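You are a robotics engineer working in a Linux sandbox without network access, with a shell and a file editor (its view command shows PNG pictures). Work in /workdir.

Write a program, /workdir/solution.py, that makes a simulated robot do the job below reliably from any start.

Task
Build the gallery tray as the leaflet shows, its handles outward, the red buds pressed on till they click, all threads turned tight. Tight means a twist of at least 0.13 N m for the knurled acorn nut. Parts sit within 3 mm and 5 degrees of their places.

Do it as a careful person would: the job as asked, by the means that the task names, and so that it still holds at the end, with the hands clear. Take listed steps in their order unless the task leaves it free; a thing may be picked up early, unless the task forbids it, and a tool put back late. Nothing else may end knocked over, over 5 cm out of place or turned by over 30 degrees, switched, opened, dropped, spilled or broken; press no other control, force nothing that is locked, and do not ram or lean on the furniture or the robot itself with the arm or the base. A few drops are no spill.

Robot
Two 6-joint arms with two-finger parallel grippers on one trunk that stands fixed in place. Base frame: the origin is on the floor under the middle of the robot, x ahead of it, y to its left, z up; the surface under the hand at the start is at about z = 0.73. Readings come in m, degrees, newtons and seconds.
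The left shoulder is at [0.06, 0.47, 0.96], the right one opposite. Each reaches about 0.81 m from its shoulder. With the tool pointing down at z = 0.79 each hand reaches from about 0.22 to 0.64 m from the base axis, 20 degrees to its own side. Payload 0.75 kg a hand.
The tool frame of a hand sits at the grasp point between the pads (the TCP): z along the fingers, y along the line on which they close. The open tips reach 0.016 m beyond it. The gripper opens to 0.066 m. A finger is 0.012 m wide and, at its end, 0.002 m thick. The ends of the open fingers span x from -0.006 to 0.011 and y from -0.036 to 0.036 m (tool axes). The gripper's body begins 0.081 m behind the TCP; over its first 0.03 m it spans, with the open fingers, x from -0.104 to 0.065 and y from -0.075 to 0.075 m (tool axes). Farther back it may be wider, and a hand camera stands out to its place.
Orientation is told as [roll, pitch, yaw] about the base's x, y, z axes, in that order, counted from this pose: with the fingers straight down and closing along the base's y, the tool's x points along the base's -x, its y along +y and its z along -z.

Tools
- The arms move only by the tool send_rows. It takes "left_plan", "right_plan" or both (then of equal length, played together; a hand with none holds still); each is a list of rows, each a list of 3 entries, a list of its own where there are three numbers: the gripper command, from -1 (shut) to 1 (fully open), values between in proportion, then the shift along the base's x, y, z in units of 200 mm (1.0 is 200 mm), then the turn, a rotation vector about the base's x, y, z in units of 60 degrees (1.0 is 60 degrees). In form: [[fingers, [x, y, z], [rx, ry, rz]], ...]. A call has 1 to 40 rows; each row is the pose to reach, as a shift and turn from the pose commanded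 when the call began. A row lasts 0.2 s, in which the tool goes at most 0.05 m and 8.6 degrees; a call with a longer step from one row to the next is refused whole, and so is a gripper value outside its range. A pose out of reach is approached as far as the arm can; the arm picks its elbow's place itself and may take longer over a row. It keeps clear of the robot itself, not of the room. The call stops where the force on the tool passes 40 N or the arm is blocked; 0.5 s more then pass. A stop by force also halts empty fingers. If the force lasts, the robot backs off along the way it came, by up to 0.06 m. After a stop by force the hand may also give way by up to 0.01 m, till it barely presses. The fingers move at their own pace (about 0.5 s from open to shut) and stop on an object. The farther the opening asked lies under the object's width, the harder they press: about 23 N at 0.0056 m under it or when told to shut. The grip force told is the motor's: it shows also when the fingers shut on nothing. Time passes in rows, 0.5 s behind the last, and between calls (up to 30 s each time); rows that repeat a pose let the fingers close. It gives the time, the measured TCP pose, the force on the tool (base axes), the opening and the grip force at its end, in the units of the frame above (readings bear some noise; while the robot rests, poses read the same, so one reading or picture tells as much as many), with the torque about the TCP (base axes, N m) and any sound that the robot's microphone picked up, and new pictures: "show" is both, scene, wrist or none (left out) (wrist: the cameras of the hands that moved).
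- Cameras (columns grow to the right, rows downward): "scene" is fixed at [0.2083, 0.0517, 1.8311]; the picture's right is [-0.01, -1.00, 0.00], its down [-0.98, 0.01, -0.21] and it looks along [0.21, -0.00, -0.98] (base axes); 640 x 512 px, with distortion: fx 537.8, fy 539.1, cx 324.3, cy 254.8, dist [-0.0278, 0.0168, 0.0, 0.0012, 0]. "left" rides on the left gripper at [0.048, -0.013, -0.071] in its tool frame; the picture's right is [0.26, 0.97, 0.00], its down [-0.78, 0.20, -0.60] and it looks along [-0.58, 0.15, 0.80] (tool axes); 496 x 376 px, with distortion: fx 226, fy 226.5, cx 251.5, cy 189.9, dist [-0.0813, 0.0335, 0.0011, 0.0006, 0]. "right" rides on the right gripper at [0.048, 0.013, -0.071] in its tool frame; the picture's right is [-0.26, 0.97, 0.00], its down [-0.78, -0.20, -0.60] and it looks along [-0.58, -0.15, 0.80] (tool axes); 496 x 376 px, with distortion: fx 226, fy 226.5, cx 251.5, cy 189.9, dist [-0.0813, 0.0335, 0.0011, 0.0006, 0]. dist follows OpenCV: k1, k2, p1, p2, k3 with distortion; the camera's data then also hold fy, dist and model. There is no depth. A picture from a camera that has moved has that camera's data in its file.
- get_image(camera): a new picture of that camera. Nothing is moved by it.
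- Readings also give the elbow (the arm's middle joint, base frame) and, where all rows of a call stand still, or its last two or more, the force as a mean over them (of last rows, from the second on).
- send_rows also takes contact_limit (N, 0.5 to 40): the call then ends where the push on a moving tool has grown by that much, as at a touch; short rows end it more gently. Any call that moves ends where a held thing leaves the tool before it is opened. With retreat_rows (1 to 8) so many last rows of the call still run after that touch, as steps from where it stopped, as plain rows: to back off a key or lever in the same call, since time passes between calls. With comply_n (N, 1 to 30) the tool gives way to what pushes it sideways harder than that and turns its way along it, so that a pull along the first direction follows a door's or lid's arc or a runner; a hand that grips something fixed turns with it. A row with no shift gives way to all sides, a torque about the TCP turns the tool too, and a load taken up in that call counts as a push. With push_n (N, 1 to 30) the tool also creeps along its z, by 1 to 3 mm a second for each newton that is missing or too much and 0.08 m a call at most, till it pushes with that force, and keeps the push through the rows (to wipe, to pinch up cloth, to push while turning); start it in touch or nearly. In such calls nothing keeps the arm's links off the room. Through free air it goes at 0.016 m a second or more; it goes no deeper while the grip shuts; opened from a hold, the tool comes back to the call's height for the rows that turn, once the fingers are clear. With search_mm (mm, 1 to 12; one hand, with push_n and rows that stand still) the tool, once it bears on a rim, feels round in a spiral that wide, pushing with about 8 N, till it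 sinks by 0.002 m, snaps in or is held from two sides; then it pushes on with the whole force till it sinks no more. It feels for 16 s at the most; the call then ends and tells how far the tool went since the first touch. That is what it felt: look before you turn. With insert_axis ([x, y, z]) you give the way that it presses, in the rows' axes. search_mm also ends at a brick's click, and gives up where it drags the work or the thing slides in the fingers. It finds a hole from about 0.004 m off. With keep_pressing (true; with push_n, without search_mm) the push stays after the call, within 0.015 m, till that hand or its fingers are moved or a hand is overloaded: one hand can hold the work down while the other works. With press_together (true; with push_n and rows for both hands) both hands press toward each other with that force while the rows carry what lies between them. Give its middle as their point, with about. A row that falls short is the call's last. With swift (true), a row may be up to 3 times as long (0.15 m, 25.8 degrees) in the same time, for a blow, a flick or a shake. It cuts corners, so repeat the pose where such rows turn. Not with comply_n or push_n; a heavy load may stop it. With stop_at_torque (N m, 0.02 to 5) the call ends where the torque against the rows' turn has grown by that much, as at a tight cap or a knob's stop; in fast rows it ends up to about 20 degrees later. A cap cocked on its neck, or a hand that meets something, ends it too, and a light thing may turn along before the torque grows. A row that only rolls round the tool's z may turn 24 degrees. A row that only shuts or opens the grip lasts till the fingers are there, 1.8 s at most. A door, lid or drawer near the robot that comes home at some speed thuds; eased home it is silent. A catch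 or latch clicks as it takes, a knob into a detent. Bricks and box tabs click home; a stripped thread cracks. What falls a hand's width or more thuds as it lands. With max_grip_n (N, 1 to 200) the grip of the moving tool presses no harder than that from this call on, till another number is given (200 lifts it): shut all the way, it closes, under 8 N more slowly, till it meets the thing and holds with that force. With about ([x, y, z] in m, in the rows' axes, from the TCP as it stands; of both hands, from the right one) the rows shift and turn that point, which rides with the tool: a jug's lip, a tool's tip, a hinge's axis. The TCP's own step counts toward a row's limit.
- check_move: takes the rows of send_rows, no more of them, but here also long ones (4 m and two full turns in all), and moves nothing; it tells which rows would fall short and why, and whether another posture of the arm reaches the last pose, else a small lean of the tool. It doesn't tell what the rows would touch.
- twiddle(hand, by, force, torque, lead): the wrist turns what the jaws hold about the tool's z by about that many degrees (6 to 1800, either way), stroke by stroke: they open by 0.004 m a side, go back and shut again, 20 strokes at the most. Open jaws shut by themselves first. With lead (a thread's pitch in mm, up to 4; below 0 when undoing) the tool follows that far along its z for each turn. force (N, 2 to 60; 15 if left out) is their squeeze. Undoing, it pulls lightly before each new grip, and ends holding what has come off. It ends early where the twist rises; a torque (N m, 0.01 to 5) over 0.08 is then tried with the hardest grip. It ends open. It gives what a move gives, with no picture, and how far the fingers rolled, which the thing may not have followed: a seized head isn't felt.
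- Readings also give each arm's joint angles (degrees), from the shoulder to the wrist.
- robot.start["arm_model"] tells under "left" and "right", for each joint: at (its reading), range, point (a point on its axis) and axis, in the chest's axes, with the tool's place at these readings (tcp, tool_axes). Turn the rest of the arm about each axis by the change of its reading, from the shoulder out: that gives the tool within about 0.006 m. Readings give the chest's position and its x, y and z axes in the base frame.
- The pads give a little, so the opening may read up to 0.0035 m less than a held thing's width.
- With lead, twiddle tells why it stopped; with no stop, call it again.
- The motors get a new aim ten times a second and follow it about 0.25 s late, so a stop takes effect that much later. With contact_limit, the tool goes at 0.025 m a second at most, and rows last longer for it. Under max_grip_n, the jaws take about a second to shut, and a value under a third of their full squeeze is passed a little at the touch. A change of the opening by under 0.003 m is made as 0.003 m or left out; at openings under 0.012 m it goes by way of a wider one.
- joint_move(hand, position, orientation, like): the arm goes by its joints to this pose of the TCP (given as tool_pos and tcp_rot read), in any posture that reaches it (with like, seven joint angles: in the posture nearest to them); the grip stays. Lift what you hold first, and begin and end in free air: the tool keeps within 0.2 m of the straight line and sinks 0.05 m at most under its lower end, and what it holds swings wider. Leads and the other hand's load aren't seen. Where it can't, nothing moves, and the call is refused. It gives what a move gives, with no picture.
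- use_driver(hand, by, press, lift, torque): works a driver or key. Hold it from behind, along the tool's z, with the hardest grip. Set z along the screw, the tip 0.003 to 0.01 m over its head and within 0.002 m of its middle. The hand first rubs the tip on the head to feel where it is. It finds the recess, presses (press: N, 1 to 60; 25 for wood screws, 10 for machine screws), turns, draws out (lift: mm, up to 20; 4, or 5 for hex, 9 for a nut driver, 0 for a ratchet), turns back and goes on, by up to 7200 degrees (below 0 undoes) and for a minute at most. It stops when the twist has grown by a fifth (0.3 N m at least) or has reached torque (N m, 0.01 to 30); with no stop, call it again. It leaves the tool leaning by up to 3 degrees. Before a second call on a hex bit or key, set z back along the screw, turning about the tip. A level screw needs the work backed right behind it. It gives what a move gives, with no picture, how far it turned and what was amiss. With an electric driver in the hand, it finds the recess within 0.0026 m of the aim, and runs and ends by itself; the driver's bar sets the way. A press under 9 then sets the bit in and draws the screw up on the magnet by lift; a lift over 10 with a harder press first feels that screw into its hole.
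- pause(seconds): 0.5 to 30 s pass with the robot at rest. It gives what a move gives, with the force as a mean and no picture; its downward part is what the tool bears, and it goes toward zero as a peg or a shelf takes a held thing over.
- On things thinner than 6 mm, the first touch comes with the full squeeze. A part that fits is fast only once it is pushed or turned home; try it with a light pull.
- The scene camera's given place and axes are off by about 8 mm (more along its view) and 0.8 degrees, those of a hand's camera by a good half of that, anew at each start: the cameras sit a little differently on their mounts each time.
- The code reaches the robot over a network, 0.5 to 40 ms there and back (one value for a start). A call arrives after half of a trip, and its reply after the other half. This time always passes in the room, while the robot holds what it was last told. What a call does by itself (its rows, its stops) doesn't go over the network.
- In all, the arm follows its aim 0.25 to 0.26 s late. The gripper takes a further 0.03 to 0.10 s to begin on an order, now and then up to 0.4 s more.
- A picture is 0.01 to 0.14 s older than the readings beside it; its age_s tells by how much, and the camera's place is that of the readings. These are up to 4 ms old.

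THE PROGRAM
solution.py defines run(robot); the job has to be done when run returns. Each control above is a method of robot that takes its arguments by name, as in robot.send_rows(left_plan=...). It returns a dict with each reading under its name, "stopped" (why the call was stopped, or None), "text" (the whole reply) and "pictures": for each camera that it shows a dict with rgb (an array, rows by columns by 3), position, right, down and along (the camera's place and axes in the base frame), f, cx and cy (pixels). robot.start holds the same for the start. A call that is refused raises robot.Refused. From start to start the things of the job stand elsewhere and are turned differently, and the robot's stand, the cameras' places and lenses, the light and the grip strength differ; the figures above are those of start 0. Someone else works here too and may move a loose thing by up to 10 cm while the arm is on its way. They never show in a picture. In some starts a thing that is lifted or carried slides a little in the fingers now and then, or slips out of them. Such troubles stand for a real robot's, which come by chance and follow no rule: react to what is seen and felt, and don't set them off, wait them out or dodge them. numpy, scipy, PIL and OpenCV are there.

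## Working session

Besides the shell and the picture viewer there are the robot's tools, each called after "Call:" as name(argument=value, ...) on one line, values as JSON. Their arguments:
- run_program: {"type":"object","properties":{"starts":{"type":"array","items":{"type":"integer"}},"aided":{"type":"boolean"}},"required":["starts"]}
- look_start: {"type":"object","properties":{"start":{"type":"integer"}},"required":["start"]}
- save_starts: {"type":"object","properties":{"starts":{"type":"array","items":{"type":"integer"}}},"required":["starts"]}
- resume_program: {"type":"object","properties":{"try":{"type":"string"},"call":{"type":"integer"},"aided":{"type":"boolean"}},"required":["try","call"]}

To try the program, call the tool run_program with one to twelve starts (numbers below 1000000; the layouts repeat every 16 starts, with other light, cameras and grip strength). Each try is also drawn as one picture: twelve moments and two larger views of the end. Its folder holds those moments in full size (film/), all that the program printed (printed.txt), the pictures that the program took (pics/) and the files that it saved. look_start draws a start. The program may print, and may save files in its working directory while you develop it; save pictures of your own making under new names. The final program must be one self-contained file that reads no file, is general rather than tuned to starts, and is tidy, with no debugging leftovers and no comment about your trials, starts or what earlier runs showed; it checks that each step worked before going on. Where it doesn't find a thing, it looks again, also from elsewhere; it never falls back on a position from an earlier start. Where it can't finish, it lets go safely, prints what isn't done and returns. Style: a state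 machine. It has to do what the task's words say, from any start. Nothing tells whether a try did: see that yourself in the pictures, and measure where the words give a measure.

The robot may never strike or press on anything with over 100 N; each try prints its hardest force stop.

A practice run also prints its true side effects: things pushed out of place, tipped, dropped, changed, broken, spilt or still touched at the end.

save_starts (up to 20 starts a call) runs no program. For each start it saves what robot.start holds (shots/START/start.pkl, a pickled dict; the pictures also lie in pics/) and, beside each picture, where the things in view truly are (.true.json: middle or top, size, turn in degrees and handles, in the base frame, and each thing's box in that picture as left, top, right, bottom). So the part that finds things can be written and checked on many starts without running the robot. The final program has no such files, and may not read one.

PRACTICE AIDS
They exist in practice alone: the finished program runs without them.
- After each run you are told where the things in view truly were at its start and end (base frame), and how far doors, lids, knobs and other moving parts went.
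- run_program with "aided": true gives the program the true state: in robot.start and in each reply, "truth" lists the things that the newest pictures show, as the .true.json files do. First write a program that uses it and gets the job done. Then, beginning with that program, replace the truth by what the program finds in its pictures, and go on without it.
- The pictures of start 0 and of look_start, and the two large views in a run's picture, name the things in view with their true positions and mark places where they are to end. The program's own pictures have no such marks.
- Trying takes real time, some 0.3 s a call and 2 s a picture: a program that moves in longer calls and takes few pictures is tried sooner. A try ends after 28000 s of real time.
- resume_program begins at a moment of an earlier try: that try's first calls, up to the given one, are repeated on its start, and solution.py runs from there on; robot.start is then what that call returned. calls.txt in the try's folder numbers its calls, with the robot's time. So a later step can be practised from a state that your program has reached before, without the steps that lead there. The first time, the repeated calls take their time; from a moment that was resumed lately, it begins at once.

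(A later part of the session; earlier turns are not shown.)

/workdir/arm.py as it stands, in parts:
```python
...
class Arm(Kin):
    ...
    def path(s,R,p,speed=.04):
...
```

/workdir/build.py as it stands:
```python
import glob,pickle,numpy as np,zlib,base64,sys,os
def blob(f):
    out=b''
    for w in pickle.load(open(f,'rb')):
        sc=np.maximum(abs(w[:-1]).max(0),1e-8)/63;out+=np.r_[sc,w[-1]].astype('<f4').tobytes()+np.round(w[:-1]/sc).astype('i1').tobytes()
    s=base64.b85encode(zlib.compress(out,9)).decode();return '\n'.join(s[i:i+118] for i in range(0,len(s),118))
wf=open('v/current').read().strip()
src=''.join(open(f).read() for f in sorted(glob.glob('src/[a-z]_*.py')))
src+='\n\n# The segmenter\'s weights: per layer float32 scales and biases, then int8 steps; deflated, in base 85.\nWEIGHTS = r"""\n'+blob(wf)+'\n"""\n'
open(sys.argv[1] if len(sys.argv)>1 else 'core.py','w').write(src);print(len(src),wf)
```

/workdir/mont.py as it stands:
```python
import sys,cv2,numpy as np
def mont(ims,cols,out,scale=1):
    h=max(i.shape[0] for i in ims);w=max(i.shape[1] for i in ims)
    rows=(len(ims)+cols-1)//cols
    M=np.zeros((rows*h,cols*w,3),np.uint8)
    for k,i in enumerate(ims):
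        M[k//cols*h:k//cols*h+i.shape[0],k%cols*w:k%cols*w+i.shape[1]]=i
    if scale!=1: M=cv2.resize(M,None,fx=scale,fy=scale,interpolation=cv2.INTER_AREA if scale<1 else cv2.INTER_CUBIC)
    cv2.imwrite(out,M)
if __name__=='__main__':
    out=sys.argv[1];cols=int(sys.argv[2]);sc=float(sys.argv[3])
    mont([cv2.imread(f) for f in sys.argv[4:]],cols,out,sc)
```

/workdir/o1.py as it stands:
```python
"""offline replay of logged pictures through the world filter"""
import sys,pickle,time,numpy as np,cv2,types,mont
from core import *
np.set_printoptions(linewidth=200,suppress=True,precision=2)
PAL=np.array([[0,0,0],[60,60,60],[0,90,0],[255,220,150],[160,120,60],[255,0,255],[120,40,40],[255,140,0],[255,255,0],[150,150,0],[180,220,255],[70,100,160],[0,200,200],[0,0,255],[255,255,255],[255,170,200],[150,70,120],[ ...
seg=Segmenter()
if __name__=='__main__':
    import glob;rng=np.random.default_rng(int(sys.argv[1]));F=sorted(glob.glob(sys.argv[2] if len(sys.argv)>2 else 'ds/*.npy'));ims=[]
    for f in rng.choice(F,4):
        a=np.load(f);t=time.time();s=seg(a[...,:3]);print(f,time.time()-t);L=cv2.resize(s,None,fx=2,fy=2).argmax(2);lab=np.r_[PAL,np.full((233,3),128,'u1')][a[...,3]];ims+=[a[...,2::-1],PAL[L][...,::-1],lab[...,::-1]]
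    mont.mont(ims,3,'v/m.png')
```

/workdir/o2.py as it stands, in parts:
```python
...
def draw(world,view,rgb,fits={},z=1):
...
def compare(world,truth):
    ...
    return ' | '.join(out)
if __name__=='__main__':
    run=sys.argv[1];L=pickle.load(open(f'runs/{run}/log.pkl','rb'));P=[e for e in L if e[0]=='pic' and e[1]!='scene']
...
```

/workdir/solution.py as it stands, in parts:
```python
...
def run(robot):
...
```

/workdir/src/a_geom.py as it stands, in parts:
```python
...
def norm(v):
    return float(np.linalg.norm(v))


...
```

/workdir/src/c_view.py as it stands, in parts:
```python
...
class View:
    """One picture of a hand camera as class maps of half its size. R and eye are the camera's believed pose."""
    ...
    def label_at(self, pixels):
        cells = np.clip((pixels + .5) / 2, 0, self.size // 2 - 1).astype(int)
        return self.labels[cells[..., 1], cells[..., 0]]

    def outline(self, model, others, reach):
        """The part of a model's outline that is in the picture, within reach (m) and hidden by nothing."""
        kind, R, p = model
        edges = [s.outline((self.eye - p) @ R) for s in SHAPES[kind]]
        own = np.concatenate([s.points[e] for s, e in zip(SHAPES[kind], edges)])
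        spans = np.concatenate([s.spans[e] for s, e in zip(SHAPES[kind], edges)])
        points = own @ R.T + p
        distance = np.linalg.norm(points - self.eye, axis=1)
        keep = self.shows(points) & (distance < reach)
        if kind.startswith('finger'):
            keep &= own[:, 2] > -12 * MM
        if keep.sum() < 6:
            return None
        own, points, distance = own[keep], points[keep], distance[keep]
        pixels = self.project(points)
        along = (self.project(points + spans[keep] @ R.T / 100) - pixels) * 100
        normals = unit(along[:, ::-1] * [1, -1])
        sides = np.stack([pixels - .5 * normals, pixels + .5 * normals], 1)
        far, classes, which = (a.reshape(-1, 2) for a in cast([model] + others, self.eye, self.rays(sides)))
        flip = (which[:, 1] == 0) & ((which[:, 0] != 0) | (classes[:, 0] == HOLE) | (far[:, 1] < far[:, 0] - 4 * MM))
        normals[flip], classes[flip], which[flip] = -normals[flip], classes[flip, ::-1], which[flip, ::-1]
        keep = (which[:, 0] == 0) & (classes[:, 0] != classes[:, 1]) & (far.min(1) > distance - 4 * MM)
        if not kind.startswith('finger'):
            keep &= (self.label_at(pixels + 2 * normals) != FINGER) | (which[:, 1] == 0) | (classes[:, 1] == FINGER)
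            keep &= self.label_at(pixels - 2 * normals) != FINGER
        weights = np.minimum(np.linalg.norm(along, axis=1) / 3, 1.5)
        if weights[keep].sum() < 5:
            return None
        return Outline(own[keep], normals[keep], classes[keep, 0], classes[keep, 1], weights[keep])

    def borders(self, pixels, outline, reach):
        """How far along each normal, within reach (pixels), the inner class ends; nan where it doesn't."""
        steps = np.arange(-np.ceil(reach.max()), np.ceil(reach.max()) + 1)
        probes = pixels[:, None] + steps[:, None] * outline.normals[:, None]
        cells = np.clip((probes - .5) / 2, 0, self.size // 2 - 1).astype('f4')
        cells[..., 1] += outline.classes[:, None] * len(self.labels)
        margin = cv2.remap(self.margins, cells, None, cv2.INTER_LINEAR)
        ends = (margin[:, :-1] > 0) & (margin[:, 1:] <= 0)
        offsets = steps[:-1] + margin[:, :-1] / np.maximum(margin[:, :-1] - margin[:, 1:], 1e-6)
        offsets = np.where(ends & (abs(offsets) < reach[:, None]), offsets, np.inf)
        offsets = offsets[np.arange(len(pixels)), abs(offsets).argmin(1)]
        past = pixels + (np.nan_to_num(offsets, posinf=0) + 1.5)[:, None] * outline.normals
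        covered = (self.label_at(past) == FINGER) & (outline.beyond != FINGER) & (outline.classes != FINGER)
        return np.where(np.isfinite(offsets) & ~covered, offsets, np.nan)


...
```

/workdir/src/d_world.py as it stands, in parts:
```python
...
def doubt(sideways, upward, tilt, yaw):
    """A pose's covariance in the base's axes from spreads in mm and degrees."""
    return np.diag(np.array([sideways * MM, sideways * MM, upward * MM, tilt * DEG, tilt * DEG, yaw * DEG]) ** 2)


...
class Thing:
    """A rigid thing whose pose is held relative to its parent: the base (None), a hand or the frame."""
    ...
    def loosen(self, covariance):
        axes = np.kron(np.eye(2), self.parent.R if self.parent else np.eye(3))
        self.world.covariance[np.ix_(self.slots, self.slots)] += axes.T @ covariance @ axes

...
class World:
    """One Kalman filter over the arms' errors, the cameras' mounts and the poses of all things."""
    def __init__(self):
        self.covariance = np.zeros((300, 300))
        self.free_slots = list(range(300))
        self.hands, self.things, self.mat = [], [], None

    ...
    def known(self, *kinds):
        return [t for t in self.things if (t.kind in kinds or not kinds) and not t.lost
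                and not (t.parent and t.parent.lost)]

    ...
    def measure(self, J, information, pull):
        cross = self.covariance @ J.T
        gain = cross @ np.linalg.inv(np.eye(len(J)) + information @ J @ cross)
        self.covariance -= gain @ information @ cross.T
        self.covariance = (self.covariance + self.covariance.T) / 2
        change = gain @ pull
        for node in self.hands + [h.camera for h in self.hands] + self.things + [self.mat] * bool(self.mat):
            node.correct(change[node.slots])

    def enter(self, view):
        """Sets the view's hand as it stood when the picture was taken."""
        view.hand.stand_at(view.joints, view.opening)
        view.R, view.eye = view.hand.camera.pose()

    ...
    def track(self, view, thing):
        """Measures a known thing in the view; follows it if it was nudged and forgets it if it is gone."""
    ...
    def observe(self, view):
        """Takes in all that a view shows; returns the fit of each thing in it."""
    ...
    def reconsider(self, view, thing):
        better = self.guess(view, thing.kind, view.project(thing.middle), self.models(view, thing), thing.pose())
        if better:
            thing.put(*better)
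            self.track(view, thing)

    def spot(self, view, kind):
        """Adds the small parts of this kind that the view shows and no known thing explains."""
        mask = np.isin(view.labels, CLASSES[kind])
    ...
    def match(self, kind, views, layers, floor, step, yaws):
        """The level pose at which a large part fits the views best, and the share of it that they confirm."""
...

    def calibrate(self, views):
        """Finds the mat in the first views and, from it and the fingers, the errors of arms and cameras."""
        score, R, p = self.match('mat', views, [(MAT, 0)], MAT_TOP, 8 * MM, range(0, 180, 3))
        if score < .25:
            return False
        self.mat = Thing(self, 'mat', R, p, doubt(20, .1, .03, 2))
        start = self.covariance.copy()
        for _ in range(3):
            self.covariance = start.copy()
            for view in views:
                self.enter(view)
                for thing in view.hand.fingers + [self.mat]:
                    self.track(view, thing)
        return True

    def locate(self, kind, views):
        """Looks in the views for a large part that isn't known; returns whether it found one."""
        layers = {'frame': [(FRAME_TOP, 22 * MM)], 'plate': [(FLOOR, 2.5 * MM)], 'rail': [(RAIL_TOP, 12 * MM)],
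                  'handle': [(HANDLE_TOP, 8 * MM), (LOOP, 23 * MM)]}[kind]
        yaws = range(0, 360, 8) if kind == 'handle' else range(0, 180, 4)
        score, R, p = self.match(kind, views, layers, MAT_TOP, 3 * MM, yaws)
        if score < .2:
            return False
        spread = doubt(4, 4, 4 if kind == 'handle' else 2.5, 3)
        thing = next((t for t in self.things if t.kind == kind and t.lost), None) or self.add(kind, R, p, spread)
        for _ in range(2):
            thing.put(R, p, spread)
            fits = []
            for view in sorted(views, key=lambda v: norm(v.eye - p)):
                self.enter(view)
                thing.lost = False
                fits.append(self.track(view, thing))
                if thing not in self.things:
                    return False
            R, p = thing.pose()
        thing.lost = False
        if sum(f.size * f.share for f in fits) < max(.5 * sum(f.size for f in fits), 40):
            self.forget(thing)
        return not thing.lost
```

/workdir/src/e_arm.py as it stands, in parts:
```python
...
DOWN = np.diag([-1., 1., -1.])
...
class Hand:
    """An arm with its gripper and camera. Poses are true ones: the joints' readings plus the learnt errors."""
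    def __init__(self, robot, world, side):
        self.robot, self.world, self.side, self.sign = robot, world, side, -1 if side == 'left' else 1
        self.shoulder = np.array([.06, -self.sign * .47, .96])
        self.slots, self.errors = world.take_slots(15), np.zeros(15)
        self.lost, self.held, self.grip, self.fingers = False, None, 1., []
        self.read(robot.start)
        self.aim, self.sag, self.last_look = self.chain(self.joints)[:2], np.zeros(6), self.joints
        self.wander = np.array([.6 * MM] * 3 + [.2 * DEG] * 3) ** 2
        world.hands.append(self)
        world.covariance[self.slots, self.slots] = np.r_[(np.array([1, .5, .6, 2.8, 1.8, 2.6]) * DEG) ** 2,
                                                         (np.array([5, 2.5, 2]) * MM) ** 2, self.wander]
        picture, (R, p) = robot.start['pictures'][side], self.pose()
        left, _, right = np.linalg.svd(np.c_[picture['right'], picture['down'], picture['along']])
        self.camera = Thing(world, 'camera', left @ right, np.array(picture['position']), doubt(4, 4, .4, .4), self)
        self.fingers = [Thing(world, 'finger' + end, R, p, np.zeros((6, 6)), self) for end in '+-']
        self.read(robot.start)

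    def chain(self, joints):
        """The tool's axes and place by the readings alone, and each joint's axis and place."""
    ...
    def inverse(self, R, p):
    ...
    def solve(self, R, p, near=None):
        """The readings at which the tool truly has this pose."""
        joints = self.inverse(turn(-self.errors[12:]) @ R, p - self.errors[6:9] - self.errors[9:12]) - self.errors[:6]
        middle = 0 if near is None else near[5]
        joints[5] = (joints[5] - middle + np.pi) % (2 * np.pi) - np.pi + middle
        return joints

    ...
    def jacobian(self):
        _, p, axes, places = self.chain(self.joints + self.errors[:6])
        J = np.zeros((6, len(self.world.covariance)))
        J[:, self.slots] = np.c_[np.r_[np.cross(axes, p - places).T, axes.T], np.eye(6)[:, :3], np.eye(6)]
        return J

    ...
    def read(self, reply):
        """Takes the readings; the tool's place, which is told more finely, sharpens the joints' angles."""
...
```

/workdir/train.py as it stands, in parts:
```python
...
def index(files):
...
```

View /workdir/v/m.png

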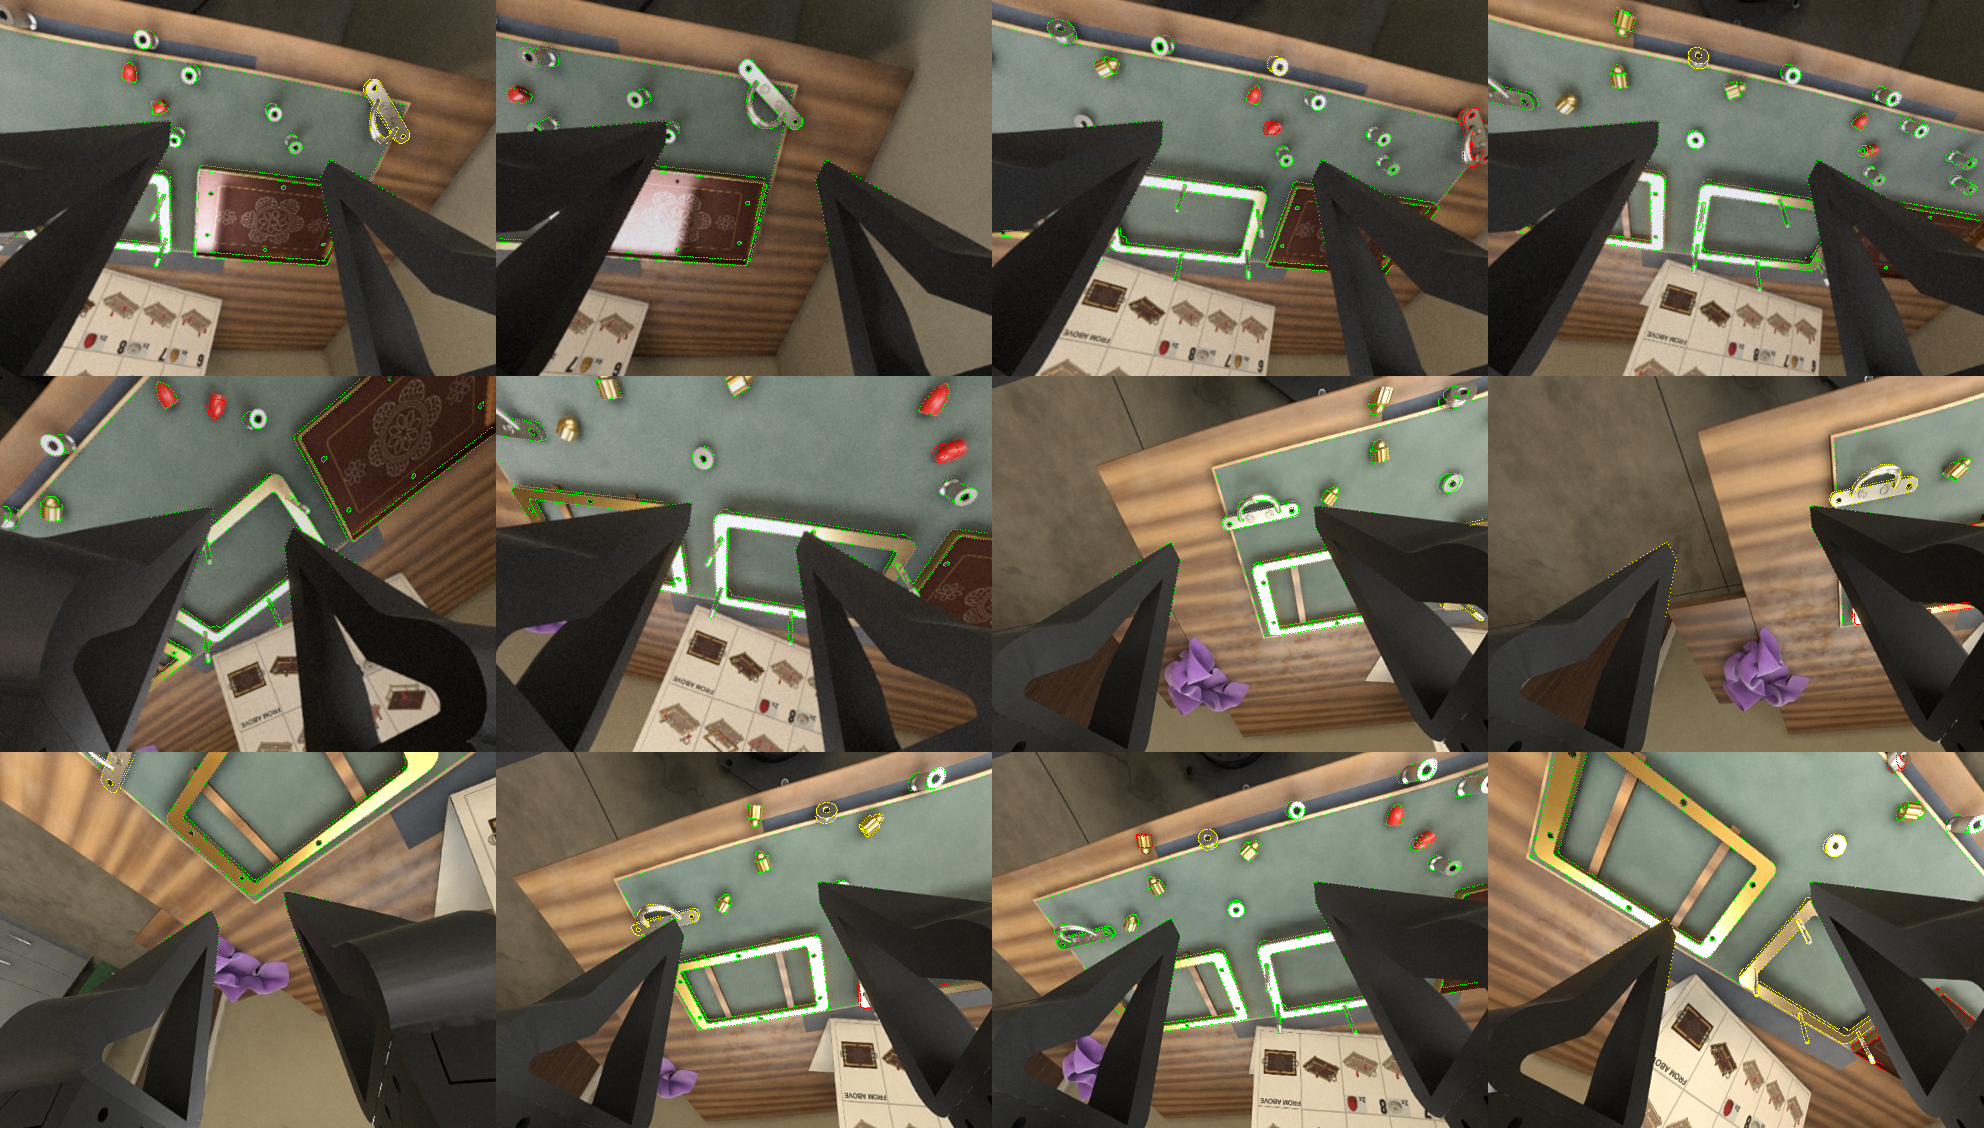

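```bash
cd /workdir && cat > t11.py <<'E'
from o2 import *
O=pickle.load(open('v/off.pkl','rb'))
st=pickle.load(open('shots/0/start.pkl','rb'));w=World();H={h:Hand(types.SimpleNamespace(start=st),w,h) for h in('left','right')}
for h in H:
  a=H[h];E=np.array([O[n,h][0] for n in range(16,32)]);print(h,E.mean(0)[:6]/DEG,E.mean(0)[6:]*1e3,E.std(0)[:6]/DEG,E.std(0)[6:]*1e3)
  for p in([.35,.15,1.],[.35,.15,.8],[.45,.15,.8],[.45,0,.8],[.45,.3,.8],[.55,.3,.8],[.35,.3,.8],[.45,.15,.9]):
    p=np.array(p)*[1,-a.sign,1];q=a.inverse(DOWN,p);d=np.array([a.chain(q+e[:6])[1]+e[6:9]-p for e in E])*1e3;print(p,d.mean(0),d.std(0))
  print(np.std([O[n,h][1][1] for n in range(16,32)],0)*1e3,np.mean([O[n,h][1][1] for n in range(16,32)],0)*1e3,a.camera.own_p*1e3)
E
python t11.py
```

```text
left [ 0.27 -0.07  0.09 -0.97 -0.9   0.27] [-2.17 -0.79  0.53] [0.78 0.26 0.44 2.65 1.39 2.47] [3.82 2.   1.22]
[0.35 0.15 1.  ] [ 0.7  -2.03  0.95] [2.55 3.4  1.03]
[0.35 0.15 0.8 ] [ 0.19 -2.6   0.96] [1.46 3.64 1.12]
[0.45 0.15 0.8 ] [ 0.48 -2.27  1.04] [0.95 3.26 1.2 ]
[0.45 0.   0.8 ] [-3.74  1.88  0.77] [1.34 4.01 1.35]
[0.45 0.3  0.8 ] [ 0.72 -1.47  0.95] [0.56 2.36 1.11]
[0.55 0.3  0.8 ] [ 0.84 -1.27  1.06] [0.25 2.2  1.22]
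[0.35 0.3  0.8 ] [ 0.57 -1.77  0.85] [0.95 2.67 1.03]
[0.45 0.15 0.9 ] [ 0.63 -1.99  1.04] [1.33 3.09 1.13]
[2.95 2.59 3.87] [ 47.51 -13.53 -69.73] [ 47.83 -12.06 -71.65]
right [-0.09 -0.14 -0.04  0.5   0.72  1.06] [ 2.89 -0.22 -0.41] [0.6  0.31 0.43 1.84 1.36 2.08] [3.18 1.09 1.54]
[ 0.35 -0.15  1.  ] [ 0.49 -1.29  1.03] [1.94 3.18 0.72]
[ 0.35 -0.15  0.8 ] [ 1.2  -1.07  0.95] [1.3  3.15 0.82]
[ 0.45 -0.15  0.8 ] [ 1.02 -0.79  1.17] [0.8  3.01 1.05]
[ 0.45 -0.    0.8 ] [-2.92 -6.    1.06] [1.13 4.03 1.42]
[ 0.45 -0.3   0.8 ] [ 1.   -0.3   0.93] [0.49 2.16 0.8 ]
[ 0.55 -0.3   0.8 ] [ 0.93 -0.1   1.21] [0.31 2.17 1.1 ]
[ 0.35 -0.3   0.8 ] [ 1.08 -0.57  0.66] [0.81 2.31 0.62]
[ 0.45 -0.15  0.9 ] [ 0.68 -0.87  1.2 ] [0.98 2.99 0.98]
[3.19 2.82 3.61] [ 48.56  13.98 -72.66] [ 47.86  11.81 -70.91]
```

```bash
cd /workdir && python - <<'E'
import re
s=open('src/e_arm.py').read()
s=s.replace("""        world.covariance[self.slots, self.slots] = np.r_[(np.array([1, .5, .6, 2.8, 1.8, 2.6]) * DEG) ** 2,
                                                         (np.array([5, 2.5, 2]) * MM) ** 2, self.wander]
""","""        world.covariance[self.slots, self.slots] = np.r_[(np.array([1.5, .4, .55, 2.8, 1.8, 2.6]) * DEG) ** 2,
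                                                         (np.array([6, 2.5, 2]) * MM) ** 2, self.wander]
        self.joints = self.inverse(DOWN, np.array([.52, -self.sign * .3, .8]))
        world.measure(self.jacobian()[:3], np.diag((np.array([1.5, 2.5, 1.5]) * MM) ** -2), np.zeros(3))
        self.read(robot.start)
""")
s=s.replace("        world.hands.append(self)\n","")
s=s.replace("""for end in '+-']
""","""for end in '+-']
        world.hands.append(self)
""")
open('src/e_arm.py','w').write(s)
s=open('src/d_world.py').read()
s=s.replace("""        change = gain @ pull
        for node""","""        self.correct(gain @ pull)

    def correct(self, change):
        self.corrected += change
        for node""")
s=s.replace("self.covariance = np.zeros((300, 300))","self.covariance, self.corrected = np.zeros((300, 300)), np.zeros(300)")
s=s.replace("""        for _ in range(3):
            self.covariance = start.copy()
""","""        lasting = [slot for hand in self.hands for slot in hand.slots[:9] + hand.camera.slots]
        for _ in range(4):
            self.covariance = start.copy()
            drift = np.linalg.solve(start[np.ix_(lasting, lasting)], self.corrected[lasting])
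""")
s=s.replace("""                    self.track(view, thing)
        return True
""","""                    self.track(view, thing)
            self.correct(-self.covariance[:, lasting] @ drift)
        return True
""")
open('src/d_world.py','w').write(s)
s=open('o2.py').read()
s=s[:s.index("if __name__")]+'''
def one(run,verbose=True):
    L=pickle.load(open(f'runs/{run}/log.pkl','rb'));P=[e for e in L if e[0]=='pic' and e[1]!='scene']
    first={h:next(e for e in P if e[1]==h) for h in('left','right')}
    world=World();H={}
    for h in first:
        e=first[h];H[h]=Hand(types.SimpleNamespace(start=dict(e[4],pictures=e[3]['pictures'])),world,h)
    def mk(e): H[e[1]].read(e[4]);p=e[3]['pictures'][e[1]];return View(H[e[1]],p,seg(p['rgb']))
    hi=sorted(P,key=lambda e:-e[4][e[1]+'_tool_pos'][2]);S=[e for e in hi if e[1]=='left'][:6]+[e for e in hi if e[1]=='right'][:6]
    V=[mk(e) for e in S];world.calibrate(V)
    O=pickle.load(open('v/off.pkl','rb'));n=int(run.split('start')[1])
    def rep():
        for h in H: print(' ',h[0],(H[h].errors[:6]-O[n,h][0][:6])/DEG,(H[h].errors[6:9]-O[n,h][0][6:])*1e3,(H[h].camera.own_p-O[n,h][1][1])*1e3,end='')
        print()
    print(run);rep()
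    print('  ',[int(world.locate(k,V)) for k in('frame','plate','rail','handle','handle')])
    truth=[u for e in S for u in e[3]['truth']];ims=[]
    for v,e in zip(V,S):
        F=world.observe(v)
        if verbose: ims.append(draw(world,v,e[3]['pictures'][e[1]]['rgb'],F))
    rep();print('  ',{k:len(world.known(k)) for k in COUNT if len(world.known(k))!=COUNT[k]})
    if verbose: print(compare(world,truth));mont.mont(ims,4,'v/m.png')
    return world,H,P,mk
if __name__=='__main__':
    np.set_printoptions(precision=1)
    for r in sys.argv[1:]: one(os.path.basename(r),len(sys.argv)==2)
'''
open('o2.py','w').write(s)
E
python build.py; (python o2.py runs/004* runs/005_start2[0-3] > v/a.txt 2>&1 &  python o2.py runs/005_start2[4-9] runs/005_start3* > v/b.txt 2>&1; wait); cat v/a.txt v/b.txt
```

```text
357324 v/w1.pkl
004_start16
  l [ 0.5 -0.5  0.3 -1.2 -0.6  1.4] [-2.7 -0.3 -0.1] [-0.5  0.3 -0.7]  r [-0.7  0.5 -1.7 -0.4 -0.6 -1.3] [-11.6   6.4   6.9] [-0.4  0.6 -0.3]
   [1, 1, 1, 1, 1]
  l [ 0.  -0.5  0.2 -0.4 -0.3  0.4] [-1.7  2.3 -1.1] [-0.2  0.2 -0.5]  r [ 0.2 -0.1 -0.2 -0.2 -0.1 -0. ] [-0.9  1.6  3.6] [-0.   0.1 -0.2]
   {}
004_start17
  l [ 0.6 -0.3 -0.6 -1.4  0.1  1.2] [-5.1 -1.6 -1. ] [-0.4  0.1 -0.2]  r [-0.7 -0.1 -1.5 -0.6 -0.3 -1.2] [-12.    7.2   6.4] [-0.7  0.  -1.1]
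   [1, 1, 1, 1, 1]
  l [-0.1 -0.5 -0.1 -0.5 -0.   0.1] [-3.4  1.8  0. ] [-0.2  0.  -0.1]  r [-0.2  0.2 -1.5 -0.6  0.7 -0.3] [-5.2  4.8  3.8] [-0.4 -0.1 -0.9]
   {'nut': 3, 'rosette': 1}
004_start18
  l [ 0.   0.1 -0.5 -0.7  0.2  0.6] [-3.2 -1.4 -1. ] [-0.8  0.7 -0.9]  r [-0.2 -0.  -2.4 -0.5  0.1 -0.4] [-14.7   1.5   3.9] [-0.8  0.7 -0.6]
   [0, 1, 1, 1, 1]
  l [-0.2 -0.3  0.  -0.4 -0.1  0.5] [-3.  -1.4 -2.1] [-0.6  0.6 -0.8]  r [ 0.4 -0.8 -0.9 -0.4  0.1  0.1] [-5.7 -2.   2.1] [-0.5  0.3 -0.5]
   {'frame': 0, 'nut': 3}
004_start19
  l [-0.4 -0.1 -0.2 -0.1  0.2  0.2] [-2.3 -1.1 -0.5] [-0.4  0.2 -0.2]  r [-0.2 -0.  -1.8 -0.7 -0.8 -0.5] [-14.4   1.1   3.8] [-0.9 -0.3 -1.4]
   [1, 1, 1, 1, 1]
  l [-0.2 -0.  -0.1 -0.1  0.1  0.2] [-1.5  0.1  0.4] [-0.2  0.  -0. ]  r [ 0.1  0.1 -1.2 -0.3 -0.1 -0.2] [-6.   2.   3.1] [-0.7 -0.2 -1.1]
   {'nut': 3}
005_start20
  l [-1.1 -0.3  0.   1.1 -2.2 -1.6] [-8.7  7.2 -0.4] [-0.6  0.4 -0.5]  r [-0.1 -0.1 -0.5 -0.7 -0.2 -0. ] [-6.1 -7.8 -2.7] [-0.9  0.6 -1.3]
   [1, 1, 1, 1, 1]
  l [ 0.4  0.1 -0.1 -0.2 -0.4  0.2] [0.8 0.7 0.7] [-0.3  0.1 -0.2]  r [-0.1 -0.1 -0.1 -0.4 -0.3 -0.1] [-2.7 -1.9 -1.3] [-0.8  0.6 -1.1]
   {}
005_start21
  l [-0.3  0.1 -0.1 -0.4 -0.4  0.2] [-2.4 -3.   0.1] [-0.6 -0.  -0.7]  r [ 0.3 -0.2 -1.6 -1.5 -0.5  0.3] [-13.1   2.5   1.1] [-0.4 -0.4 -0.9]
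   [1, 1, 1, 1, 1]
  l [-0.2 -0.3  0.  -0.2  0.1  0.3] [-1.4 -1.6 -1.9] [-0.2  0.  -0.4]  r [ 0.1 -0.1 -1.5 -1.   0.3  0. ] [-9.3  2.5 -4.3] [-0.2 -0.1 -0.6]
   {}
005_start22
  l [ 0.3 -0.9  0.4 -1.  -0.   1.4] [-0.6 -1.9 -0.3] [-0.7  0.7 -1. ]  r [-0.   0.2 -0.6 -0.7 -1.6 -0.7] [-9.6  4.6  8.5] [-0.4 -0.2 -0.6]
   [1, 1, 1, 1, 1]
  l [ 0.2 -0.6  0.6 -0.6 -0.3  0.9] [1.9 0.  1.3] [-0.5  0.8 -0.9]  r [ 0.3 -0.5 -0.1 -0.5 -0.3 -0. ] [-1.   5.   2.1] [-0.2 -0.2 -0.3]
   {'nut': 3, 'rosette': 3}
005_start23
  l [-0.   0.3 -0.4 -0.2  0.2  0.2] [-1.1 -0.3 -0.2] [-0.6 -0.1 -0.4]  r [ 0.3  0.  -0.2 -0.4 -0.4  0.5] [-3.3 -0.7 -0.7] [-0.3 -1.1 -0.6]
   [1, 1, 1, 1, 1]
  l [ 0.3  0.5 -0.5 -0.4  0.2  0.5] [-0.5  0.5  1.9] [-0.3  0.4 -0.4]  r [-0.  -0.1 -0.6 -0.4  0.7  0.3] [-2.4  1.3 -4.6] [-0.1 -0.5 -0.3]
   {'baluster': 5}
005_start24
  l [ 0.2 -0.4 -0.2 -0.6  0.4  1. ] [-2.  -0.5 -1.3] [-0.2  0.2 -0.4]  r [ 0.  -0.2 -0.7 -1.1 -1.  -0.3] [-9.1  3.7  6.9] [-0.5 -0.8 -1.1]
   [1, 1, 1, 1, 1]
  l [ 0.2 -0.8  0.2 -0.3  0.4  0.7] [ 0.8  2.5 -2.8] [-0.1  0.2 -0.3]  r [ 0.4 -0.1 -0.2 -0.7 -0.4  0.3] [-1.2 -0.   4. ] [-0.1 -1.  -0.8]
   {}
005_start25
  l [ 1.  -0.2 -0.7 -2.9 -0.   1.9] [-5.   6.3 -5.4] [-0.4  0.9 -0.4]  r [-0.6  0.7 -2.8 -1.6  0.5 -0.1] [-14.7  -1.    1.2] [-0.5 -0.7 -1. ]
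   [1, 1, 1, 1, 1]
  l [ 0.4 -0.1 -0.9 -1.2  1.   1.3] [-0.1  4.5 -1.1] [-0.1  1.1 -0.4]  r [ 0.   0.2 -1.  -0.8 -0.2  0.1] [-3.7  1.5  3.7] [-0.6 -0.4 -0.9]
   {}
005_start26
  l [-0.  -0.4  1.1 -0.3 -1.1  0.2] [ 1.3 -4.   2.5] [-0.5 -0.6 -0.2]  r [ 0.1 -0.1 -1.1 -1.1 -1.1 -0. ] [-12.6   0.9   5.3] [-0.2 -0.1 -0.3]
   [1, 1, 1, 1, 0]
  l [ 0.2 -0.6  1.2 -0.3 -1.1  0.2] [ 3.6 -2.7  1.7] [-0.4 -0.8 -0. ]  r [ 0.2 -0.6 -0.  -0.7 -0.6  0.3] [-4.4  0.6 -0.1] [-0.  -0.4 -0.1]
   {'handle': 1}
005_start27
  l [ 0.3 -0.4 -0.8 -1.4  0.3  1.4] [-6.1 -5.2 -2.1] [-0.3  0.3 -0.4]  r [-0.5  0.8 -2.  -0.9 -0.8 -1. ] [-14.5   3.6   6.1] [-0.3 -0.5 -1.1]
   [1, 1, 1, 1, 1]
  l [-0.  -0.7 -0.  -0.1  0.3  0.3] [-0.4 -1.3 -2.5] [0.3 0.2 0.1]  r [ 0.2  0.2 -0.6 -0.7 -0.   0.3] [-1.3 -0.9  3.5] [ 0.  -0.7 -0.8]
   {'nut': 3}
005_start28
  l [-0.6 -0.1  0.  -0.2 -0.5  0.1] [-3.3 -4.8  0.7] [-0.8 -0.  -0.6]  r [-0.2  0.7 -2.4 -0.9  0.3 -0.4] [-13.   -0.5   3.8] [ 0.1 -0.2 -0.3]
   [1, 1, 1, 1, 1]
  l [-0.2 -0.3  0.1 -0.2  0.   0.4] [-1.2 -2.6 -0.9] [-0.4  0.1 -0.4]  r [ 0.3  0.1 -1.  -0.5  0.5  0.2] [-2.9 -2.  -1.8] [ 0.3 -0.3 -0.2]
   {'baluster': 5, 'nut': 3}
005_start29
  l [-0.   0.1 -0.1 -0.4 -0.1  0.3] [-1.5 -1.4  0.2] [-0.3  0.2 -0.4]  r [ 0.1 -0.4 -1.  -1.1 -0.9 -0.3] [-10.3   0.9   5. ] [-0.8  0.6 -0.8]
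   [0, 1, 1, 1, 0]
  l [ 0.1 -0.2 -0.1 -0.3  0.1  0.3] [-0.7 -0.8 -1. ] [-0.1  0.4 -0.3]  r [ 0.5 -0.2 -0.6 -0.9 -0.2  0.2] [-3.8 -0.8  1.1] [-0.7  0.4 -0.7]
   {'frame': 0, 'handle': 1, 'baluster': 5, 'bud': 1}
005_start30
  l [-0.2  0.2 -0.5 -0.4  0.9  0.8] [-1.2 -2.6  1.5] [-0.2  0.1 -0.3]  r [-0.  -1.  -0.6 -0.2 -0.6 -0.8] [-8.6  0.9  1.3] [-0.6 -0.1 -1.3]
   [1, 1, 1, 1, 1]
  l [-0.2  0.2 -0.3 -0.1  0.3  0.1] [-1.4  0.7  1.7] [ 0.1  0.1 -0. ]  r [ 0.1 -0.5  0.2  0.2 -0.2 -0.2] [1.1 1.1 0.3] [-0.4 -0.3 -1.1]
   {'baluster': 5, 'bud': 1}
005_start31
  l [ 0.1 -0.7 -0.6 -1.1  0.6  1. ] [-5.2 -3.2 -1.8] [-0.6  0.4 -0.6]  r [-0.6  0.4 -1.7 -0.8 -0.3 -1. ] [-12.9   8.1   5.8] [ 0.1 -0.2 -0.3]
   [1, 1, 1, 1, 1]
  l [-0.1 -0.5  0.1 -0.3  0.2  0.4] [-0.1 -1.2  0.2] [ 0.1  0.5 -0.1]  r [-0.3  0.3 -1.  -0.4  0.4 -0.4] [-3.3  5.   5. ] [ 0.3 -0.2  0. ]
   {}
```

```bash
cd /workdir && cat > t12.py <<'E'
from o2 import *
run=sys.argv[1]
L=pickle.load(open(f'runs/{run}/log.pkl','rb'));P=[e for e in L if e[0]=='pic' and e[1]!='scene']
first={h:next(e for e in P if e[1]==h) for h in('left','right')}
world=World();H={}
for h in first:
    e=first[h];H[h]=Hand(types.SimpleNamespace(start=dict(e[4],pictures=e[3]['pictures'])),world,h)
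def mk(e): H[e[1]].read(e[4]);p=e[3]['pictures'][e[1]];return View(H[e[1]],p,seg(p['rgb']))
hi=sorted(P,key=lambda e:-e[4][e[1]+'_tool_pos'][2]);S=[e for e in hi if e[1]=='left'][:6]+[e for e in hi if e[1]=='right'][:6]
V=[mk(e) for e in S];world.calibrate(V);ims=[]
for v,e in zip(V,S):
    world.enter(v);f=world.track(v,world.mat);print(v.hand.side,round(f.size),round(f.share,2),round(f.strain,1),f.shift[:3]*1e3,f.shift[3:]/DEG,v.hand.errors[9:12]*1e3,v.hand.errors[12:]/DEG)
    rgb=e[3]['pictures'][e[1]]['rgb'].copy();m=cv2.resize(v.chances[MAT],None,fx=2,fy=2)>.5;rgb[cv2.morphologyEx(m.astype('u1'),cv2.MORPH_GRADIENT,np.ones((2,2)))>0]=(255,0,255)
    ims.append(draw(world,v,rgb))
mont.mont([ims[i] for i in(0,3,6,7,9,11)],3,'v/m.png')
E
python t12.py 004_start19
```

```text
left 212 0.65 0.6 [-0.22  0.48 -0.92] [ 0.05 -0.01 -0.02] [ 0.02 -0.04  0.23] [-0.05 -0.01  0.02]
left 165 0.64 0.0 [-0.24 -0.   -0.02] [-0.01  0.04 -0.01] [ 0.03 -0.02  0.05] [-0.01 -0.04  0.01]
left 222 0.85 0.9 [-0.53 -0.17  0.  ] [-0.16  0.15 -0.02] [ 0.   -0.04 -0.03] [ 0.1  -0.1   0.01]
left 206 0.92 0.4 [-0.6  -0.26 -0.3 ] [-0.09  0.08 -0.01] [0.16 0.   0.01] [ 0.07 -0.07  0.  ]
left 71 0.13 0.5 [-0.08  0.98 -0.4 ] [0.08 0.01 0.02] [0. 0. 0.] [ 0. -0.  0.]
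left 131 0.52 2.7 [ 1.12  0.71 -1.77] [ 0.35 -0.07  0.09] [-0.17 -0.   -0.18] [-0.23  0.06 -0.08]
right 200 0.92 4.0 [ 0.37 -0.28 -1.97] [-0.07 -0.23  0.06] [-0.18 -0.02  0.6 ] [ 0.04  0.07 -0.03]
right 132 0.87 2.6 [-3.08 -0.03 -1.08] [-0.09 -0.05  0.31] [0.11 0.15 0.15] [ 0.07 -0.   -0.25]
right 201 0.83 3.8 [-0.12 -0.22 -1.  ] [ 0.19  0.25 -0.08] [-0.31  0.12  0.5 ] [-0.07 -0.17  0.08]
right 206 0.71 5.7 [-2.03 -0.76 -1.11] [-0.02  0.26 -0.34] [0.48 0.   0.09] [-0.02 -0.26  0.27]
right 115 1.0 54.9 [ 7.78 -4.28 -0.87] [-0.56 -0.79 -0.69] [0.07 0.   0.01] [-0.   -0.04  0.04]
right 137 0.71 62.1 [ 6.88 -0.44  6.37] [ 0.04 -0.77 -0.55] [0.01 0.   0.  ] [-0. -0.  0.]
```

View /workdir/v/m.png

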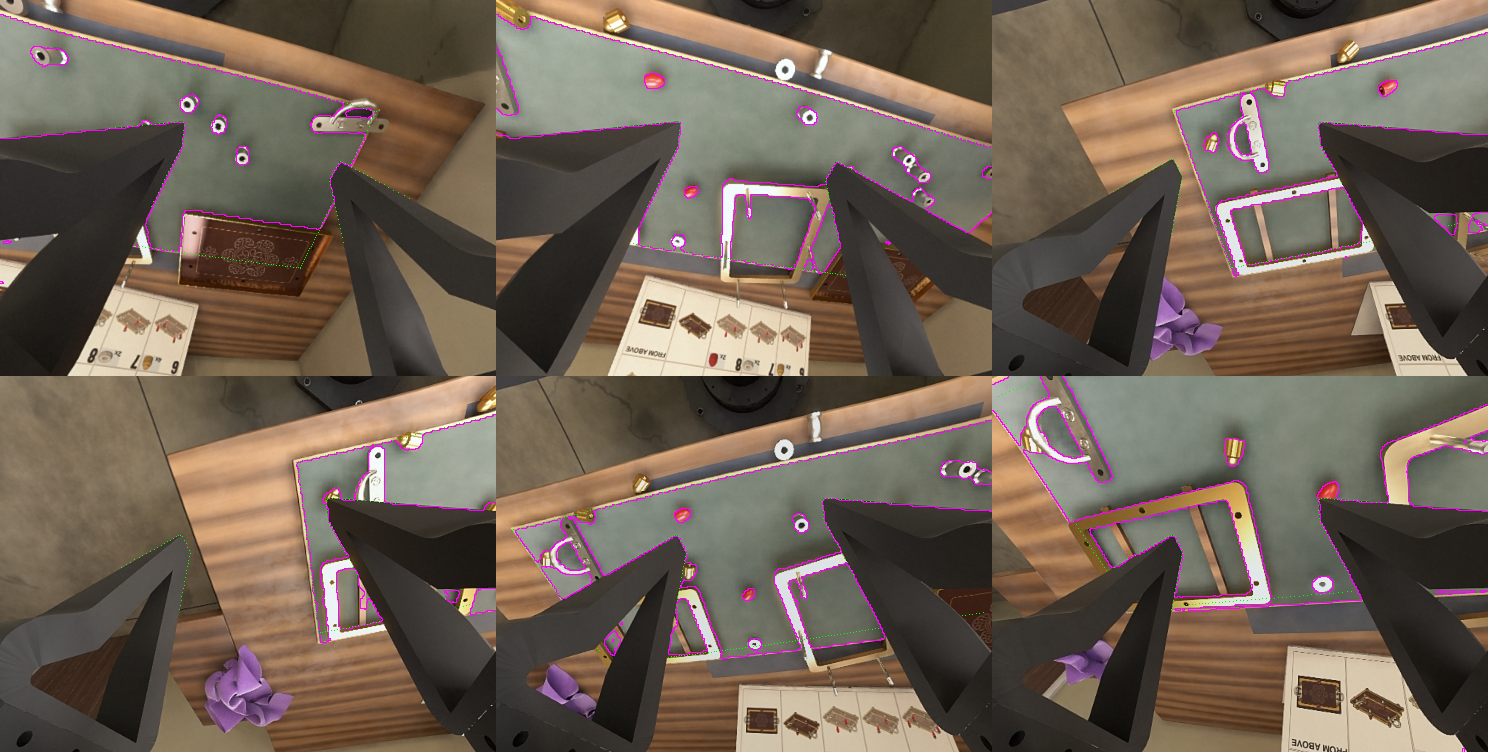

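```bash
cd /workdir && python - <<'E'
s=open('src/c_view.py').read()
s=s.replace("""        covered = (self.label_at(past) == FINGER) & (outline.beyond != FINGER) & (outline.classes != FINGER)
""","""        beyond = self.label_at(past)
        covered = (beyond == FINGER) & (outline.beyond != FINGER) & (outline.classes != FINGER)
        covered |= (outline.classes == MAT) & (beyond != OTHER)
""")
s=s.replace("""        weights = np.minimum(np.linalg.norm(along, axis=1) / 3, 1.5)
""","""        if kind == 'mat':
            keep &= (self.label_at(pixels + 2 * normals) <= MAT) & (self.label_at(pixels - 2 * normals) <= MAT)
        weights = np.minimum(np.linalg.norm(along, axis=1) / 3, 1.5)
""")
open('src/c_view.py','w').write(s)
s=open('src/d_world.py').read()
a=s.index("    def calibrate(");b=s.index("    def locate(")
s=s[:a]+'''    def calibrate(self, views):
        """Finds the mat and the large parts in the first views and, by them, the errors of arms and cameras."""
        score, R, p = self.match('mat', views, [(MAT, 0)], MAT_TOP, 8 * MM, range(0, 180, 3))
        if score < .25:
            return False
        self.mat = Thing(self, 'mat', R, p, doubt(20, .1, .03, 2))
        start = self.covariance.copy()
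        lasting = [slot for hand in self.hands for slot in hand.slots[:9] + hand.camera.slots]
        for round_ in range(6):
            if round_ >= 3:
                self.locate_missing(views)
            self.covariance = start.copy()
            for thing in self.things:
                thing.loosen(doubt(6, 4, 2.5, 2))
            drift = np.linalg.solve(start[np.ix_(lasting, lasting)], self.corrected[lasting])
            for view in views:
                self.enter(view)
                for thing in view.hand.fingers + [self.mat] + self.known():
                    self.track(view, thing)
            self.correct(-self.covariance[:, lasting] @ drift)
        return True

    def locate_missing(self, views):
        for kind in ('plate', 'rail', 'frame', 'handle'):
            while len(self.known(kind)) < COUNT[kind] and self.locate(kind, views):
                pass

'''+s[b:]
open('src/d_world.py','w').write(s)
s=open('o2.py').read()
s=s.replace("    print('  ',[int(world.locate(k,V)) for k in('frame','plate','rail','handle','handle')])\n","").replace("print(run);rep()","print(run,end='')")
open('o2.py','w').write(s)
E
python build.py; (python o2.py runs/004* runs/005_start2[0-3] > v/a.txt 2>&1 &  python o2.py runs/005_start2[4-9] runs/005_start3* > v/b.txt 2>&1; wait); cat v/a.txt v/b.txt
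```

```text
357934 v/w1.pkl
004_start16  l [ 0.2 -0.1  0.4 -0.3 -0.6  0.3] [-0.3  2.4  0.6] [-0.4  0.2 -0.6]  r [ 0.  -0.2  0.3  0.  -0.3  0.1] [0.3 2.1 0.6] [-0.3  0.3 -0.3]
   {}
004_start17  l [ 0.2  0.3 -0.4 -0.4  0.  -0.1] [-2.4  1.9  0.3] [-0.4 -0.  -0.2]  r [-0.  -0.  -0.4 -0.4  0.2  0.4] [-3.1  2.1 -2.2] [-0.5 -0.3 -0.9]
   {'nut': 3}
004_start18  l [ 0.3 -0.2  0.1 -0.4 -0.2  0.7] [-1.1  2.  -1.7] [-0.6  0.9 -0.8]  r [ 0.2  0.2 -0.4 -0.3 -0.1  0.3] [-2.1 -0.1  0.3] [-0.7  0.6 -0.5]
   {'nut': 3}
004_start19  l [ 0.2  0.1 -0.1 -0.1 -0.   0.3] [-0.8  3.   0.1] [-0.3  0.2 -0.1]  r [-0.1  0.2 -0.7 -0.2 -0.1  0.1] [-4.2  0.1 -1.9] [-0.9 -0.3 -1.2]
   {'nut': 3}
005_start20  l [ 0.3  0.3 -0.2 -0.3 -0.3  0.3] [-0.9  1.2  0.6] [-0.5  0.2 -0.3]  r [ 0.  -0.  -0.1 -0.4 -0.4 -0.1] [-2.6 -0.1 -1.6] [-0.9  0.5 -1.3]
   {}
005_start21  l [ 0.1 -0.3  0.2 -0.2 -0.1  0.2] [-1.   1.  -2.2] [-0.3  0.1 -0.5]  r [-0.3  0.2 -1.  -0.2  0.4  0. ] [-5.   2.4 -4.2] [-0.4 -0.1 -0.7]
   {}
005_start22  l [ 0.2 -0.4  0.7 -0.4 -0.5  0.5] [ 1.3  0.9 -0.1] [-0.6  0.7 -0.9]  r [ 0.1 -0.4  0.5 -0.2 -0.1  0.3] [-0.   2.9 -0.5] [-0.3 -0.2 -0.4]
   {'nut': 3, 'rosette': 3}
005_start23  l [ 0.2  0.5 -0.3 -0.5 -0.3  0.4] [-2.1 -0.1  2.3] [-0.5  0.3 -0.5]  r [-0.1  0.1 -0.6 -0.4  0.4  0.2] [-2.7  1.2 -3.2] [-0.3 -0.4 -0.4]
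   {}
005_start24  l [ 0.4  0.1  0.4 -0.2 -0.5  0.4] [0.6 3.2 2.9] [-0.2  0.1 -0.3]  r [ 0.1  0.2 -0.2 -0.4 -0.1  0.4] [-1.7  1.   0.1] [-0.6 -0.6 -0.8]
   {}
005_start25  l [ 0.4  0.3 -1.  -0.7  1.   0.8] [-1.5  1.2 -3.8] [-0.2  1.1 -0.4]  r [-0.1 -0.3 -0.6 -0.4  0.4  0.4] [-3.6  2.3 -5.7] [-0.6 -0.7 -0.9]
   {}
005_start26  l [ 0.3 -0.8  1.3 -0.1 -1.   0.1] [ 2.7 -0.5  0.3] [-0.5 -0.6 -0.1]  r [-0.1 -0.2  0.1 -0.4 -0.2  0.2] [-3.6  1.3 -1.4] [-0.3 -0.4 -0.2]
   {'handle': 1}
005_start27  l [ 0.2 -0.   0.2  0.  -0.2  0.2] [ 0.2 -1.5  0.4] [ 0.   0.4 -0.1]  r [ 0.   0.1 -0.2 -0.4  0.   0.4] [-1.8 -2.1 -0.7] [-0.3 -0.7 -1. ]
   {'nut': 3}
005_start28  l [ 0.1 -0.  -0.  -0.2 -0.1  0.2] [-1.  -2.   0.2] [-0.6  0.1 -0.5]  r [-0.1  0.2 -0.7 -0.2  0.4  0.1] [-3.2 -1.6 -1.5] [ 0.  -0.1 -0.2]
   {'baluster': 5, 'nut': 3}
005_start29  l [ 0.2 -0.  -0.  -0.3 -0.2  0.1] [-0.9  0.9 -0.2] [-0.3  0.3 -0.4]  r [ 0.   0.2 -0.5 -0.2 -0.1  0.1] [-2.8  0.  -0.4] [-0.7  0.4 -0.6]
   {'frame': 0, 'handle': 1, 'baluster': 5, 'bud': 1}
005_start30  l [-0.   0.4 -0.3 -0.1  0.   0. ] [-2.  -0.9  2.4] [-0.1  0.1 -0.1]  r [-0.1 -0.1  0.5  0.5 -0.4 -0.3] [1.4 0.4 0.4] [-0.5  0.2 -1. ]
   {'baluster': 5, 'bud': 1}
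005_start31  l [ 0.2 -0.2  0.2 -0.3 -0.   0.4] [-0.4  1.4 -0.5] [-0.3  0.5 -0.4]  r [-0.2  0.  -0.6 -0.2  0.7  0.1] [-2.3  3.7 -2.4] [ 0.2 -0.3 -0. ]
   {}
```

```bash
cd /workdir
python - <<'E'
import pickle,glob,numpy as np
for r in sorted(glob.glob('runs/00[45]*')):
    L=pickle.load(open(r+'/log.pkl','rb'));print(r[-2:],[max(e[4][h+'_finger_force'] for e in L) for h in('left','right')],end='; ')
E
python lay.py
```

```text
16 [20.7, 20.8]; 17 [26.4, 26.6]; 18 [26.3, 26.1]; 19 [25.9, 26.2]; 20 [21.2, 21.2]; 21 [26.3, 26.3]; 22 [21.5, 21.6]; 23 [22.6, 22.1]; 24 [26.2, 26.2]; 25 [25.4, 25.5]; 26 [19.9, 19.7]; 27 [20.9, 21.0]; 28 [26.6, 26.3]; 29 [25.9, 25.8]; 30 [22.1, 22.5]; 31 [26.2, 26.3]; 
```

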